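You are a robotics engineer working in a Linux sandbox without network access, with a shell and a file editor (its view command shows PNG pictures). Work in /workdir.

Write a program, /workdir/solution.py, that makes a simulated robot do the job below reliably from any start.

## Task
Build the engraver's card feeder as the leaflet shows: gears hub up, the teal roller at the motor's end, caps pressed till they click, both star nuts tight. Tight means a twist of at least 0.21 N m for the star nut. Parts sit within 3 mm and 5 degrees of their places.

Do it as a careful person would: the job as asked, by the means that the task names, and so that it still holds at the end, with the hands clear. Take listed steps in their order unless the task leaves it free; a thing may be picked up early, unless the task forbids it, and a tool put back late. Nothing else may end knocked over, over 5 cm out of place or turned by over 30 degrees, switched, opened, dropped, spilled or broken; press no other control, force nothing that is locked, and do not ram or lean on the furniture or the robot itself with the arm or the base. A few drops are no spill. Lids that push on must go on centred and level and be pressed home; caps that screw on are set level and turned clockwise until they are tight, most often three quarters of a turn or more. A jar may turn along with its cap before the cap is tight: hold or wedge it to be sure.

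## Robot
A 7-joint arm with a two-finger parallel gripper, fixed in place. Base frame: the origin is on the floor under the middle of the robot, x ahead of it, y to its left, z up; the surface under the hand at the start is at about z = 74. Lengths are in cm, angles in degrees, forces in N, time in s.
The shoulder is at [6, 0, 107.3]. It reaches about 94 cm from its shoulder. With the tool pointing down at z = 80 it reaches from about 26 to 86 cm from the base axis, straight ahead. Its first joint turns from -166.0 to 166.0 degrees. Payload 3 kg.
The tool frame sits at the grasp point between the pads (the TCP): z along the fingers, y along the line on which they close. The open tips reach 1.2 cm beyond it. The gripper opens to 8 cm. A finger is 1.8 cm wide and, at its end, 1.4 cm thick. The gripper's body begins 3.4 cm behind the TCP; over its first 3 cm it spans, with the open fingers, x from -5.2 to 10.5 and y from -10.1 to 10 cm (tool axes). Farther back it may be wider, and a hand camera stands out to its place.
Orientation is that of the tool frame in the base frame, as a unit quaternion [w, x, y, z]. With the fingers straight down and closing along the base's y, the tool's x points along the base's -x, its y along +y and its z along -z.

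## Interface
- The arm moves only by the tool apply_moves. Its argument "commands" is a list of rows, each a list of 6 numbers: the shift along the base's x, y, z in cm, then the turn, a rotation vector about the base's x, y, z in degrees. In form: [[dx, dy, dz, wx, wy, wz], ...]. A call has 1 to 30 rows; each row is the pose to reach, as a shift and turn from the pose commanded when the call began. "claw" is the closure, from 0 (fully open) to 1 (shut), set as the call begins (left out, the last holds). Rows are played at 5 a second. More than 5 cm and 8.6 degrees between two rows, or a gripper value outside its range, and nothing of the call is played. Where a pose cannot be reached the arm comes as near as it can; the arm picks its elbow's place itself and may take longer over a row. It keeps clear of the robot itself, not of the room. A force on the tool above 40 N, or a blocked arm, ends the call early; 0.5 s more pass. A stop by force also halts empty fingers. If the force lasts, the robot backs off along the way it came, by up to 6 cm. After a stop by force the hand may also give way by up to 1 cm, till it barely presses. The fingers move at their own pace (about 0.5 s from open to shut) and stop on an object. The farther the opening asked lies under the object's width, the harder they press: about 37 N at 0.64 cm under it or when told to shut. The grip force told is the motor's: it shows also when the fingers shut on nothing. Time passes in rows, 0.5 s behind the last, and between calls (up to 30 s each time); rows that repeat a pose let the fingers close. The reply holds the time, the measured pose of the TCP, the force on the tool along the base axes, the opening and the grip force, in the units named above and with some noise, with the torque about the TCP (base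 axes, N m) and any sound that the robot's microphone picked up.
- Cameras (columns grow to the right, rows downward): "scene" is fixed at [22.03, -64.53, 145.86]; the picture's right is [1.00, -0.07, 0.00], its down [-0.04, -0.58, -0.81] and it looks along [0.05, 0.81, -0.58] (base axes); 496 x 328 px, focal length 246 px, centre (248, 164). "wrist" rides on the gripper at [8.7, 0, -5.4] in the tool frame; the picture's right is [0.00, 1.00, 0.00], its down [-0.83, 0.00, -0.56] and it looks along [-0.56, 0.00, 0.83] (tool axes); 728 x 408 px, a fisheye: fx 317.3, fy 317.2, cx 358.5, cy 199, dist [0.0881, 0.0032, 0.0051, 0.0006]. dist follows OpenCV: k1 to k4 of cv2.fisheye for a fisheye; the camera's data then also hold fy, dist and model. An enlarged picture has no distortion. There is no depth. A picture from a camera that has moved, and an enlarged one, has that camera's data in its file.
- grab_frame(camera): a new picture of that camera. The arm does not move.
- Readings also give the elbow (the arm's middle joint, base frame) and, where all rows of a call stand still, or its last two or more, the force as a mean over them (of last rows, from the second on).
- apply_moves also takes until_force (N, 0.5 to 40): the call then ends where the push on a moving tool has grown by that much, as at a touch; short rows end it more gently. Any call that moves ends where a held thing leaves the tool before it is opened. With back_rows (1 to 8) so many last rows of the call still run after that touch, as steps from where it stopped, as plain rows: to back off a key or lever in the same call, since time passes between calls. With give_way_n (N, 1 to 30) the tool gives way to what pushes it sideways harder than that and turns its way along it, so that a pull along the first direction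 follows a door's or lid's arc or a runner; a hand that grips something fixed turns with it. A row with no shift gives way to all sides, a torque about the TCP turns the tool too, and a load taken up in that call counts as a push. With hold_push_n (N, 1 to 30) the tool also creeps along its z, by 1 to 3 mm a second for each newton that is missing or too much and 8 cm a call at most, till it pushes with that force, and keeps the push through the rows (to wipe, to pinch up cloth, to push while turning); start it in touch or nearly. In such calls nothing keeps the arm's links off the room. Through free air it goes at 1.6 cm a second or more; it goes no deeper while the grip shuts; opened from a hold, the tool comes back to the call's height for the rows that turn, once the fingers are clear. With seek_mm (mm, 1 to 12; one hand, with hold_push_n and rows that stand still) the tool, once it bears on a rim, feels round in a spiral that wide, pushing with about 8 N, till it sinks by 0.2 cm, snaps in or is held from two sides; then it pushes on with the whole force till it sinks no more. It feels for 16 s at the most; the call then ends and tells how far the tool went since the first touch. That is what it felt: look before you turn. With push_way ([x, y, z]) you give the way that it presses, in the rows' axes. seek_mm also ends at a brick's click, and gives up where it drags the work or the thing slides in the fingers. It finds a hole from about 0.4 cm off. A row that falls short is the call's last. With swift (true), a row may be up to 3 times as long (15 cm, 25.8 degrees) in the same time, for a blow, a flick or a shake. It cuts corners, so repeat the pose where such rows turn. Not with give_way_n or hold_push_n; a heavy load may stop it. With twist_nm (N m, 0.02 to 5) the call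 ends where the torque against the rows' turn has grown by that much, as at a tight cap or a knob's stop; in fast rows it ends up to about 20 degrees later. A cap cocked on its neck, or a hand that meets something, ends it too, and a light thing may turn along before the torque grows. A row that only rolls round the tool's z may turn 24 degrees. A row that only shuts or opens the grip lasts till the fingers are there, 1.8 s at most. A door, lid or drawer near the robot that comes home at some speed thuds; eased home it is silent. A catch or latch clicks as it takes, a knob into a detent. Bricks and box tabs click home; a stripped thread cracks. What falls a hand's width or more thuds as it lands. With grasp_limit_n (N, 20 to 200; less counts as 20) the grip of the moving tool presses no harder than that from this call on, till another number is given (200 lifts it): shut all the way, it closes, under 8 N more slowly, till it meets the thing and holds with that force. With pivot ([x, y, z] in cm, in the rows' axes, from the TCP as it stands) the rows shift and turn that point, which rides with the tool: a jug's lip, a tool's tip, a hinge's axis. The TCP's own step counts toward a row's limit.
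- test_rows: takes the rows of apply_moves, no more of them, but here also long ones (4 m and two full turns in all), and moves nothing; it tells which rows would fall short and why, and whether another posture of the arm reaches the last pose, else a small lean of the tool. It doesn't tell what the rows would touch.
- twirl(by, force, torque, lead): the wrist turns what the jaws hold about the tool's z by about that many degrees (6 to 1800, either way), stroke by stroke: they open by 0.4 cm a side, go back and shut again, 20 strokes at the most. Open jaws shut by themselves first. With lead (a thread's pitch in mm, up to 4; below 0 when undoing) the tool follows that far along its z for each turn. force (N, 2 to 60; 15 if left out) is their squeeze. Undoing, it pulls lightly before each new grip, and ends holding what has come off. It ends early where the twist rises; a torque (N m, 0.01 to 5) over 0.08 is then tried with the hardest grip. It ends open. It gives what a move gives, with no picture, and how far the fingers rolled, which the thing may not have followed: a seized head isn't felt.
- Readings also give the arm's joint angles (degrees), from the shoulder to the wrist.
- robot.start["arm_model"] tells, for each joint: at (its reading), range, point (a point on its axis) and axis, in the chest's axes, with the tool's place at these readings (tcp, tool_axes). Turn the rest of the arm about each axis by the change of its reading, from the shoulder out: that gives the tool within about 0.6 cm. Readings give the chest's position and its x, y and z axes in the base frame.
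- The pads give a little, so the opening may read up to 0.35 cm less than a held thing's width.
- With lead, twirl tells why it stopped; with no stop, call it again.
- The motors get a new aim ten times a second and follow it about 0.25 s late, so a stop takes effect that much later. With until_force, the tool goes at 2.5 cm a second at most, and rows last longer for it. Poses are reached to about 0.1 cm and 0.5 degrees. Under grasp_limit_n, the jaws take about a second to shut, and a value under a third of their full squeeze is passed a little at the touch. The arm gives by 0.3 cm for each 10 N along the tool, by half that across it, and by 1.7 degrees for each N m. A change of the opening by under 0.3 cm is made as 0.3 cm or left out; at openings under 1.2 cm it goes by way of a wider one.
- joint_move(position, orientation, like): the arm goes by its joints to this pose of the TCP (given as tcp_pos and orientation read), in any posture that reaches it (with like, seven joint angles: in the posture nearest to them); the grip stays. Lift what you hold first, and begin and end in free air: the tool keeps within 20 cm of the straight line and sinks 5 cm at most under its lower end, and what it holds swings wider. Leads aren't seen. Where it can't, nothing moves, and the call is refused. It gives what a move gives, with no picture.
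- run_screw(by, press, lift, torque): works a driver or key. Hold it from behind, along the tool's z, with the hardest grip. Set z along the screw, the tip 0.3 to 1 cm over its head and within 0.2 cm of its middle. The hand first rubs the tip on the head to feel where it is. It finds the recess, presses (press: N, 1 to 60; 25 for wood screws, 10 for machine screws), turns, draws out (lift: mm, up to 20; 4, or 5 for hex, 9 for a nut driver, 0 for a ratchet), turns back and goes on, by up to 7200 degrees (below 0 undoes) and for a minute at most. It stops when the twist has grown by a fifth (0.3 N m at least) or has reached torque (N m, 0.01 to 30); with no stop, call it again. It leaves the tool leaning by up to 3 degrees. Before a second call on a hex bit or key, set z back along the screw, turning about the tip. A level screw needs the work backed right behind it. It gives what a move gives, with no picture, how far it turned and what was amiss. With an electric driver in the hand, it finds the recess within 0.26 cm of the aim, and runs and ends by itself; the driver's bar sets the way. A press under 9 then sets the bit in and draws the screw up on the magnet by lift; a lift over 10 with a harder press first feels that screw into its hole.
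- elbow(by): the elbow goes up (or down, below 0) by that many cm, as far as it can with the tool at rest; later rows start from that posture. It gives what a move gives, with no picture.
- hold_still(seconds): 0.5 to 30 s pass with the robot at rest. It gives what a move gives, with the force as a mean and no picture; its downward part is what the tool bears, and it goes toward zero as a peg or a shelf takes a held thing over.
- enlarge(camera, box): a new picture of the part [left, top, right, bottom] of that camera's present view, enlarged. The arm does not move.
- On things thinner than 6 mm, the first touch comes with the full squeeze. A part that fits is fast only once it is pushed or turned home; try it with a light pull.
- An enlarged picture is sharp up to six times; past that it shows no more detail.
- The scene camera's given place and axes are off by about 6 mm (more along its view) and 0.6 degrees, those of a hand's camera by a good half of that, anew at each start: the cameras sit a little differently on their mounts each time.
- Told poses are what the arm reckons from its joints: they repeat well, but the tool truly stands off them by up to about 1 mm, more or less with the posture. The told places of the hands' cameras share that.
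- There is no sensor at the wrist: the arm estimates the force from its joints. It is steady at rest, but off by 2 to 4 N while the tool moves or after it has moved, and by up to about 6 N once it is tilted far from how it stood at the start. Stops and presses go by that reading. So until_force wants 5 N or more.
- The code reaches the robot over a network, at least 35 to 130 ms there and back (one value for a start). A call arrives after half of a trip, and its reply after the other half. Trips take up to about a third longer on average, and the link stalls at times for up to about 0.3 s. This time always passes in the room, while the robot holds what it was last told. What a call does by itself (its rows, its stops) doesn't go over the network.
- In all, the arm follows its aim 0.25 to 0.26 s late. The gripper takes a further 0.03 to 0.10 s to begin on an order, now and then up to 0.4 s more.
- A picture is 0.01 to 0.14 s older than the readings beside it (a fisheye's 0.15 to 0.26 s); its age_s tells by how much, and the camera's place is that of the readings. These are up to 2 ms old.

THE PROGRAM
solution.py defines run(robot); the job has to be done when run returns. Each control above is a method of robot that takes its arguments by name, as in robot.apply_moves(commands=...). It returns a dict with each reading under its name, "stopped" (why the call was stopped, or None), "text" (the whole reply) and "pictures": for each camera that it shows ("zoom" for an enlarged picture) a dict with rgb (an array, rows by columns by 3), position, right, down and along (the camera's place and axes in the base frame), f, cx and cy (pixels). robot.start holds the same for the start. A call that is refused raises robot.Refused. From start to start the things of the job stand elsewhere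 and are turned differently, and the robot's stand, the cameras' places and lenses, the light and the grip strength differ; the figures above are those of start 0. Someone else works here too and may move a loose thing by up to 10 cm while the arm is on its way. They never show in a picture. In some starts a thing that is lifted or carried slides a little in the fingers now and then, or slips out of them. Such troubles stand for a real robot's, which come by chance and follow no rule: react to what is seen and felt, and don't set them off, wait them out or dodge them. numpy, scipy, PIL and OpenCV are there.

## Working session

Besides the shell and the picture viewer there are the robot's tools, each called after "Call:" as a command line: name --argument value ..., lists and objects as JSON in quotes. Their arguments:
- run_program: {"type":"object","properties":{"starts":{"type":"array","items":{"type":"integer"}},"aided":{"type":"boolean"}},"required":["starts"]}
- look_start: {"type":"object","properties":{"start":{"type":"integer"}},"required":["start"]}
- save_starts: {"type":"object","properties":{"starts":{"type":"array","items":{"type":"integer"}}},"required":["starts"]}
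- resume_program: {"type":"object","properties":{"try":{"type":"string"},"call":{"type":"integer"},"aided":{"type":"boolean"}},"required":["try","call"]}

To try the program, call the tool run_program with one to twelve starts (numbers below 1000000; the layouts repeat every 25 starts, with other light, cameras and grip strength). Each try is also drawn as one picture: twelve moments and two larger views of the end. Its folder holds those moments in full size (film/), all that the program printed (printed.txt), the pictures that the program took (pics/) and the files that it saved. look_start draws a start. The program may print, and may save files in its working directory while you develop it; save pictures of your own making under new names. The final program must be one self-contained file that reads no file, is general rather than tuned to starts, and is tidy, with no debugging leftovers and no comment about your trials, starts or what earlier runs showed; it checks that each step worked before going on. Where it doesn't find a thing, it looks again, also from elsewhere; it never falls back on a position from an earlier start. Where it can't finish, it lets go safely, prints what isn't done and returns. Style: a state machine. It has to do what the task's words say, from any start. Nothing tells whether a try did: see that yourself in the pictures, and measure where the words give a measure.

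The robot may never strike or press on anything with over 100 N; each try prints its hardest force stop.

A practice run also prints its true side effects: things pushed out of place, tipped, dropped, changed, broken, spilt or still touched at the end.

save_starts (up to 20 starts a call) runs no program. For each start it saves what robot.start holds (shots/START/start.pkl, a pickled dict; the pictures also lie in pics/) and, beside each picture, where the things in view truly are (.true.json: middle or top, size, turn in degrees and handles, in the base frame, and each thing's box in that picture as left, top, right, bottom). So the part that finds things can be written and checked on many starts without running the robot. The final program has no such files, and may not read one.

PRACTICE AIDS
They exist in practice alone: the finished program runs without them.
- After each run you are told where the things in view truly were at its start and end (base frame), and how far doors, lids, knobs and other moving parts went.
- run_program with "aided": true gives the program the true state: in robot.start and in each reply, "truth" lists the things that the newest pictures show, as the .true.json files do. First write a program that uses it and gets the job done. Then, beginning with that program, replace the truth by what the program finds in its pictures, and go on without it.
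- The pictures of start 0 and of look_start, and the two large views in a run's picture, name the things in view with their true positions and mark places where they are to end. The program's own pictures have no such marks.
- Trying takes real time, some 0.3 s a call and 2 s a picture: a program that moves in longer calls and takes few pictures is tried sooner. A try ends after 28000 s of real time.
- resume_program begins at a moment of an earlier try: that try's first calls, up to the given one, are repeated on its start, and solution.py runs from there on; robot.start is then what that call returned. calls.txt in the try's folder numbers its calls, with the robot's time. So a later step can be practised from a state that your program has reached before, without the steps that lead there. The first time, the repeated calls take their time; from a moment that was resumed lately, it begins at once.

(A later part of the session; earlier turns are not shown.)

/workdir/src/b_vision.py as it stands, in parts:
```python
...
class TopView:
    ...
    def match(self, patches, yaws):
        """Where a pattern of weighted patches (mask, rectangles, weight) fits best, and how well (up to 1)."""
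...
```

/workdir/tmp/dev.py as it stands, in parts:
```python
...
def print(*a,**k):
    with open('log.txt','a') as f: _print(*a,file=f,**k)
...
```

Call:
run_program --starts '[0,8,22]'

```text
start 0: the program ran to its end; ended at 1079 s after 548 calls; force stops 2, the hardest at 56 N; side effects: none; picture: runs/022_start0/film.png
truly, at the start (base frame, cm): feeder chassis middle [42.4, 33.8, 78.1], turned -138.0 degrees; feeder deck middle [31.2, 64.5, 75.7], turned -65.0 degrees; bearing bar middle [38.3, 67.7, 75.8], turned -65.0 degrees; drive gear middle [44.6, 52.1, 74.6], turned -22.0 degrees; drive roller middle [52.3, 18.3, 75.1], turned -48.0 degrees; cleaning roller middle [60.2, 31.0, 75.1], turned 82.0 degrees; drive gear middle [22.3, 43.0, 74.6], turned -126.0 degrees; drive roller middle [53.1, 11.5, 75.1], turned -105.0 degrees; pinch roller middle [67.6, 5.8, 75.1], turned -162.0 degrees; drive gear middle [26.6, 52.5, 74.6], turned -73.0 degrees; drive roller middle [58.8, 5.7, 75.1], turned -170.0 degrees; pinch roller middle [51.3, 26.0, 75.1], turned -92.0 degrees; idler gear middle [34.5, 49.6, 74.6], turned -56.0 degrees; spacer sleeve middle [63.6, 8.4, 75.2], turned -153.0 degrees; idler gear middle [13.0, 59.2, 74.6], turned -153.0 degrees; spacer sleeve middle [65.0, 25.9, 75.2], turned 89.0 degrees
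truly, at the end (base frame, cm): feeder chassis middle [42.3, 33.8, 78.1], turned -137.0 degrees; feeder deck middle [41.1, 35.3, 77.2], turned -137.0 degrees; bearing bar middle [41.9, 34.3, 80.3], turned -137.0 degrees; drive gear middle [46.0, 38.1, 76.0], turned 41.0 degrees; drive roller middle [46.0, 38.1, 78.6], turned -20.0 degrees; cleaning roller middle [44.3, 40.0, 78.6], turned 140.0 degrees; drive gear middle [41.9, 34.3, 76.0], turned -143.0 degrees; drive roller middle [41.9, 34.3, 78.6], turned -72.0 degrees; pinch roller middle [36.0, 32.4, 78.6], turned -89.0 degrees; drive gear middle [37.7, 30.5, 76.0], turned -103.0 degrees; drive roller middle [37.8, 30.5, 78.6], turned -127.0 degrees; pinch roller middle [40.1, 36.2, 78.6], turned -44.0 degrees; spacer sleeve middle [35.2, 28.3, 78.7], turned -92.0 degrees; shaft cap middle [44.2, 40.0, 80.5], turned 95.0 degrees; shaft cap middle [40.1, 36.2, 80.5], turned -4.0 degrees; shaft cap middle [36.0, 32.4, 80.5], turned 25.0 degrees

start 8: the program ran to its end; ended at 1043 s after 652 calls; force stops 0; side effects: none; picture: runs/022_start8/film.png
truly, at the start (base frame, cm): feeder chassis middle [46.7, 53.3, 78.1], turned -132.0 degrees; feeder deck middle [28.2, 73.8, 75.7], turned -41.0 degrees; bearing bar middle [33.4, 79.6, 75.8], turned -41.0 degrees; drive gear middle [43.7, 67.2, 74.6], turned -98.0 degrees; drive roller middle [45.8, 31.1, 75.1], turned 120.0 degrees; cleaning roller middle [62.9, 31.8, 75.1], turned 130.0 degrees; drive gear middle [27.1, 46.4, 74.6], turned 122.0 degrees; drive roller middle [65.7, 25.6, 75.1], turned -48.0 degrees; pinch roller middle [73.2, 36.7, 75.1], turned -31.0 degrees; drive gear middle [22.5, 56.5, 74.6], turned -144.0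 degrees; drive roller middle [60.4, 27.6, 75.1], turned -134.0 degrees; pinch roller middle [54.3, 45.8, 75.1], turned 157.0 degrees; idler gear middle [29.6, 60.5, 74.6], turned 72.0 degrees; spacer sleeve middle [32.2, 42.3, 75.2], turned -48.0 degrees; idler gear middle [13.0, 56.0, 74.6], turned -86.0 degrees; spacer sleeve middle [57.3, 49.5, 75.2], turned 42.0 degrees
truly, at the end (base frame, cm): feeder chassis middle [46.7, 53.3, 78.1], turned -132.0 degrees; feeder deck middle [45.3, 54.7, 77.2], turned -132.0 degrees; bearing bar middle [33.4, 79.6, 75.8], turned -41.0 degrees; drive roller middle [49.9, 58.0, 78.6], turned 134.0 degrees; cleaning roller middle [48.0, 59.7, 78.5], turned -167.0 degrees; drive roller middle [42.4, 49.7, 78.6], turned -10.0 degrees; pinch roller middle [40.5, 51.4, 78.5], turned 27.0 degrees; drive roller middle [46.2, 53.8, 78.6], turned -146.0 degrees; pinch roller middle [44.2, 55.5, 78.5], turned -171.0 degrees; spacer sleeve middle [40.2, 47.1, 78.7], turned -66.0 degrees; shaft cap middle [44.2, 55.5, 80.5], turned -24.0 degrees; shaft cap middle [40.5, 51.4, 80.5], turned 167.0 degrees; star nut middle [76.4, 31.9, 74.8], turned -132.0 degrees; star nut middle [77.9, 24.8, 74.8], turned 96.0 degrees

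start 22: the program ran to its end; ended at 1018 s after 651 calls; force stops 0; side effects: none; picture: runs/022_start22/film.png
truly, at the start (base frame, cm): feeder chassis middle [35.9, 53.6, 78.1], turned -76.0 degrees; feeder deck middle [26.2, 79.4, 75.7], turned -55.0 degrees; bearing bar middle [32.6, 83.9, 75.8], turned -55.0 degrees; drive gear middle [20.7, 62.7, 74.6], turned -57.0 degrees; drive roller middle [39.4, 34.6, 75.1], turned 82.0 degrees; cleaning roller middle [46.4, 41.0, 75.1], turned -1.0 degrees; drive gear middle [18.3, 69.7, 74.6], turned -45.0 degrees; drive roller middle [49.3, 30.2, 75.1], turned -50.0 degrees; pinch roller middle [53.1, 11.1, 75.1], turned 79.0 degrees; drive gear middle [12.7, 73.9, 74.6], turned -81.0 degrees; drive roller middle [58.6, 30.3, 75.1], turned 67.0 degrees; pinch roller middle [54.1, 52.4, 75.1], turned 33.0 degrees; idler gear middle [20.7, 49.1, 74.6], turned 145.0 degrees; spacer sleeve middle [46.1, 16.5, 75.2], turned 84.0 degrees; idler gear middle [11.9, 60.1, 74.6], turned 130.0 degrees; spacer sleeve middle [41.6, 27.8, 75.2], turned -77.0 degrees
truly, at the end (base frame, cm): feeder chassis middle [35.9, 53.6, 78.1], turned -76.0 degrees; feeder deck middle [34.0, 53.2, 77.2], turned -76.0 degrees; bearing bar middle [32.6, 83.9, 75.8], turned -55.0 degrees; drive roller middle [33.9, 58.9, 78.6], turned 47.0 degrees; cleaning roller middle [31.3, 58.3, 78.6], turned -83.0 degrees; drive roller middle [35.2, 53.5, 78.6], turned -77.0 degrees; pinch roller middle [34.1, 47.4, 78.6], turned 44.0 degrees; drive roller middle [36.6, 48.0, 78.6], turned 51.0 degrees; pinch roller middle [32.7, 52.8, 78.6], turned 135.0 degrees; spacer sleeve middle [37.4, 44.8, 78.7], turned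 118.0 degrees; spacer sleeve middle [33.0, 62.2, 78.7], turned -53.0 degrees; shaft cap middle [31.3, 58.2, 80.5], turned -4.0 degrees; shaft cap middle [34.1, 47.4, 80.5], turned -82.0 degrees; shaft cap middle [32.7, 52.8, 80.5], turned -59.0 degrees; star nut middle [74.5, 35.6, 74.8], turned 58.0 degrees; star nut middle [78.3, 25.7, 74.8], turned -171.0 degrees
```

```bash
cd /workdir; grep '^##' runs/022_*/log.txt | cut -c1-300
```

```text
runs/022_start0/log.txt:## 3 drive gear c102: CHO LOC GRA CAR SEARCH@78 CHO LOC GRA CAR ALI THR REL CHE
runs/022_start0/log.txt:## 17 cap c425: CHO LOC GRA CAR ALI THR CAR ALI THR CAR ALI THR REL CHE PRE CHE
runs/022_start0/log.txt:## 20 star nut c547: CHO LOC GRA LOC SEARCH@499 CHO LOC GRA CAR ALI THR SCR CHE TIG CHE TIG CHE
runs/022_start0/log.txt:## END done 20 calls 548 real 2269 grip 37.7 CHO
runs/022_start22/log.txt:## 2 drive gear c79: CHO LOC GRA CAR ALI CAR ALI CAR ALI THR REL CHE
runs/022_start22/log.txt:## 11 spacer sleeve c275: CHO LOC GRA CAR ALI THR REL CHE PRE CHE PRE CHE
runs/022_start22/log.txt:## 13 red roller c320: CHO LOC GRA CAR ALI CAR ALI THR REL CHE
runs/022_start22/log.txt:## 15 cap c372: CHO LOC GRA CAR ALI CAR ALI THR REL CHE PRE CHE
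runs/022_start22/log.txt:## 17 cap c434: CHO LOC GRA LOC GRA CAR ALI THR REL CHE PRE CHE
runs/022_start22/log.txt:## END done 17 calls 651 real 1308 grip 23.7 CHO SEARCH@434 CHO SEARCH@453 CHO SEARCH@471 CHO SEARCH@489 CHO SEARCH@507 CHO SEARCH@525 CHO SEARCH@543 CHO SEARCH@561 CHO SEARCH@579 CHO SEARCH@597 CHO SEARCH@615 CHO SEARCH@633 CHO
runs/022_start8/log.txt:## 1 drive gear c64: CHO LOC GRA CAR ALI CAR ALI CAR ALI THR REL CHE
runs/022_start8/log.txt:## 4 idler gear c135: CHO LOC GRA CAR SEARCH@111 CHO LOC GRA CAR ALI THR REL CHE
runs/022_start8/log.txt:## 10 spacer sleeve c271: CHO LOC GRA CAR ALI THR REL CHE PRE CHE PRE CHE
runs/022_start8/log.txt:## END done 17 calls 652 real 1378 grip 26.8 CHO SEARCH@435 CHO SEARCH@454 CHO SEARCH@472 CHO SEARCH@490 CHO SEARCH@508 CHO SEARCH@526 CHO SEARCH@544 CHO SEARCH@562 CHO SEARCH@580 CHO SEARCH@598 CHO SEARCH@616 CHO SEARCH@634 CHO
```

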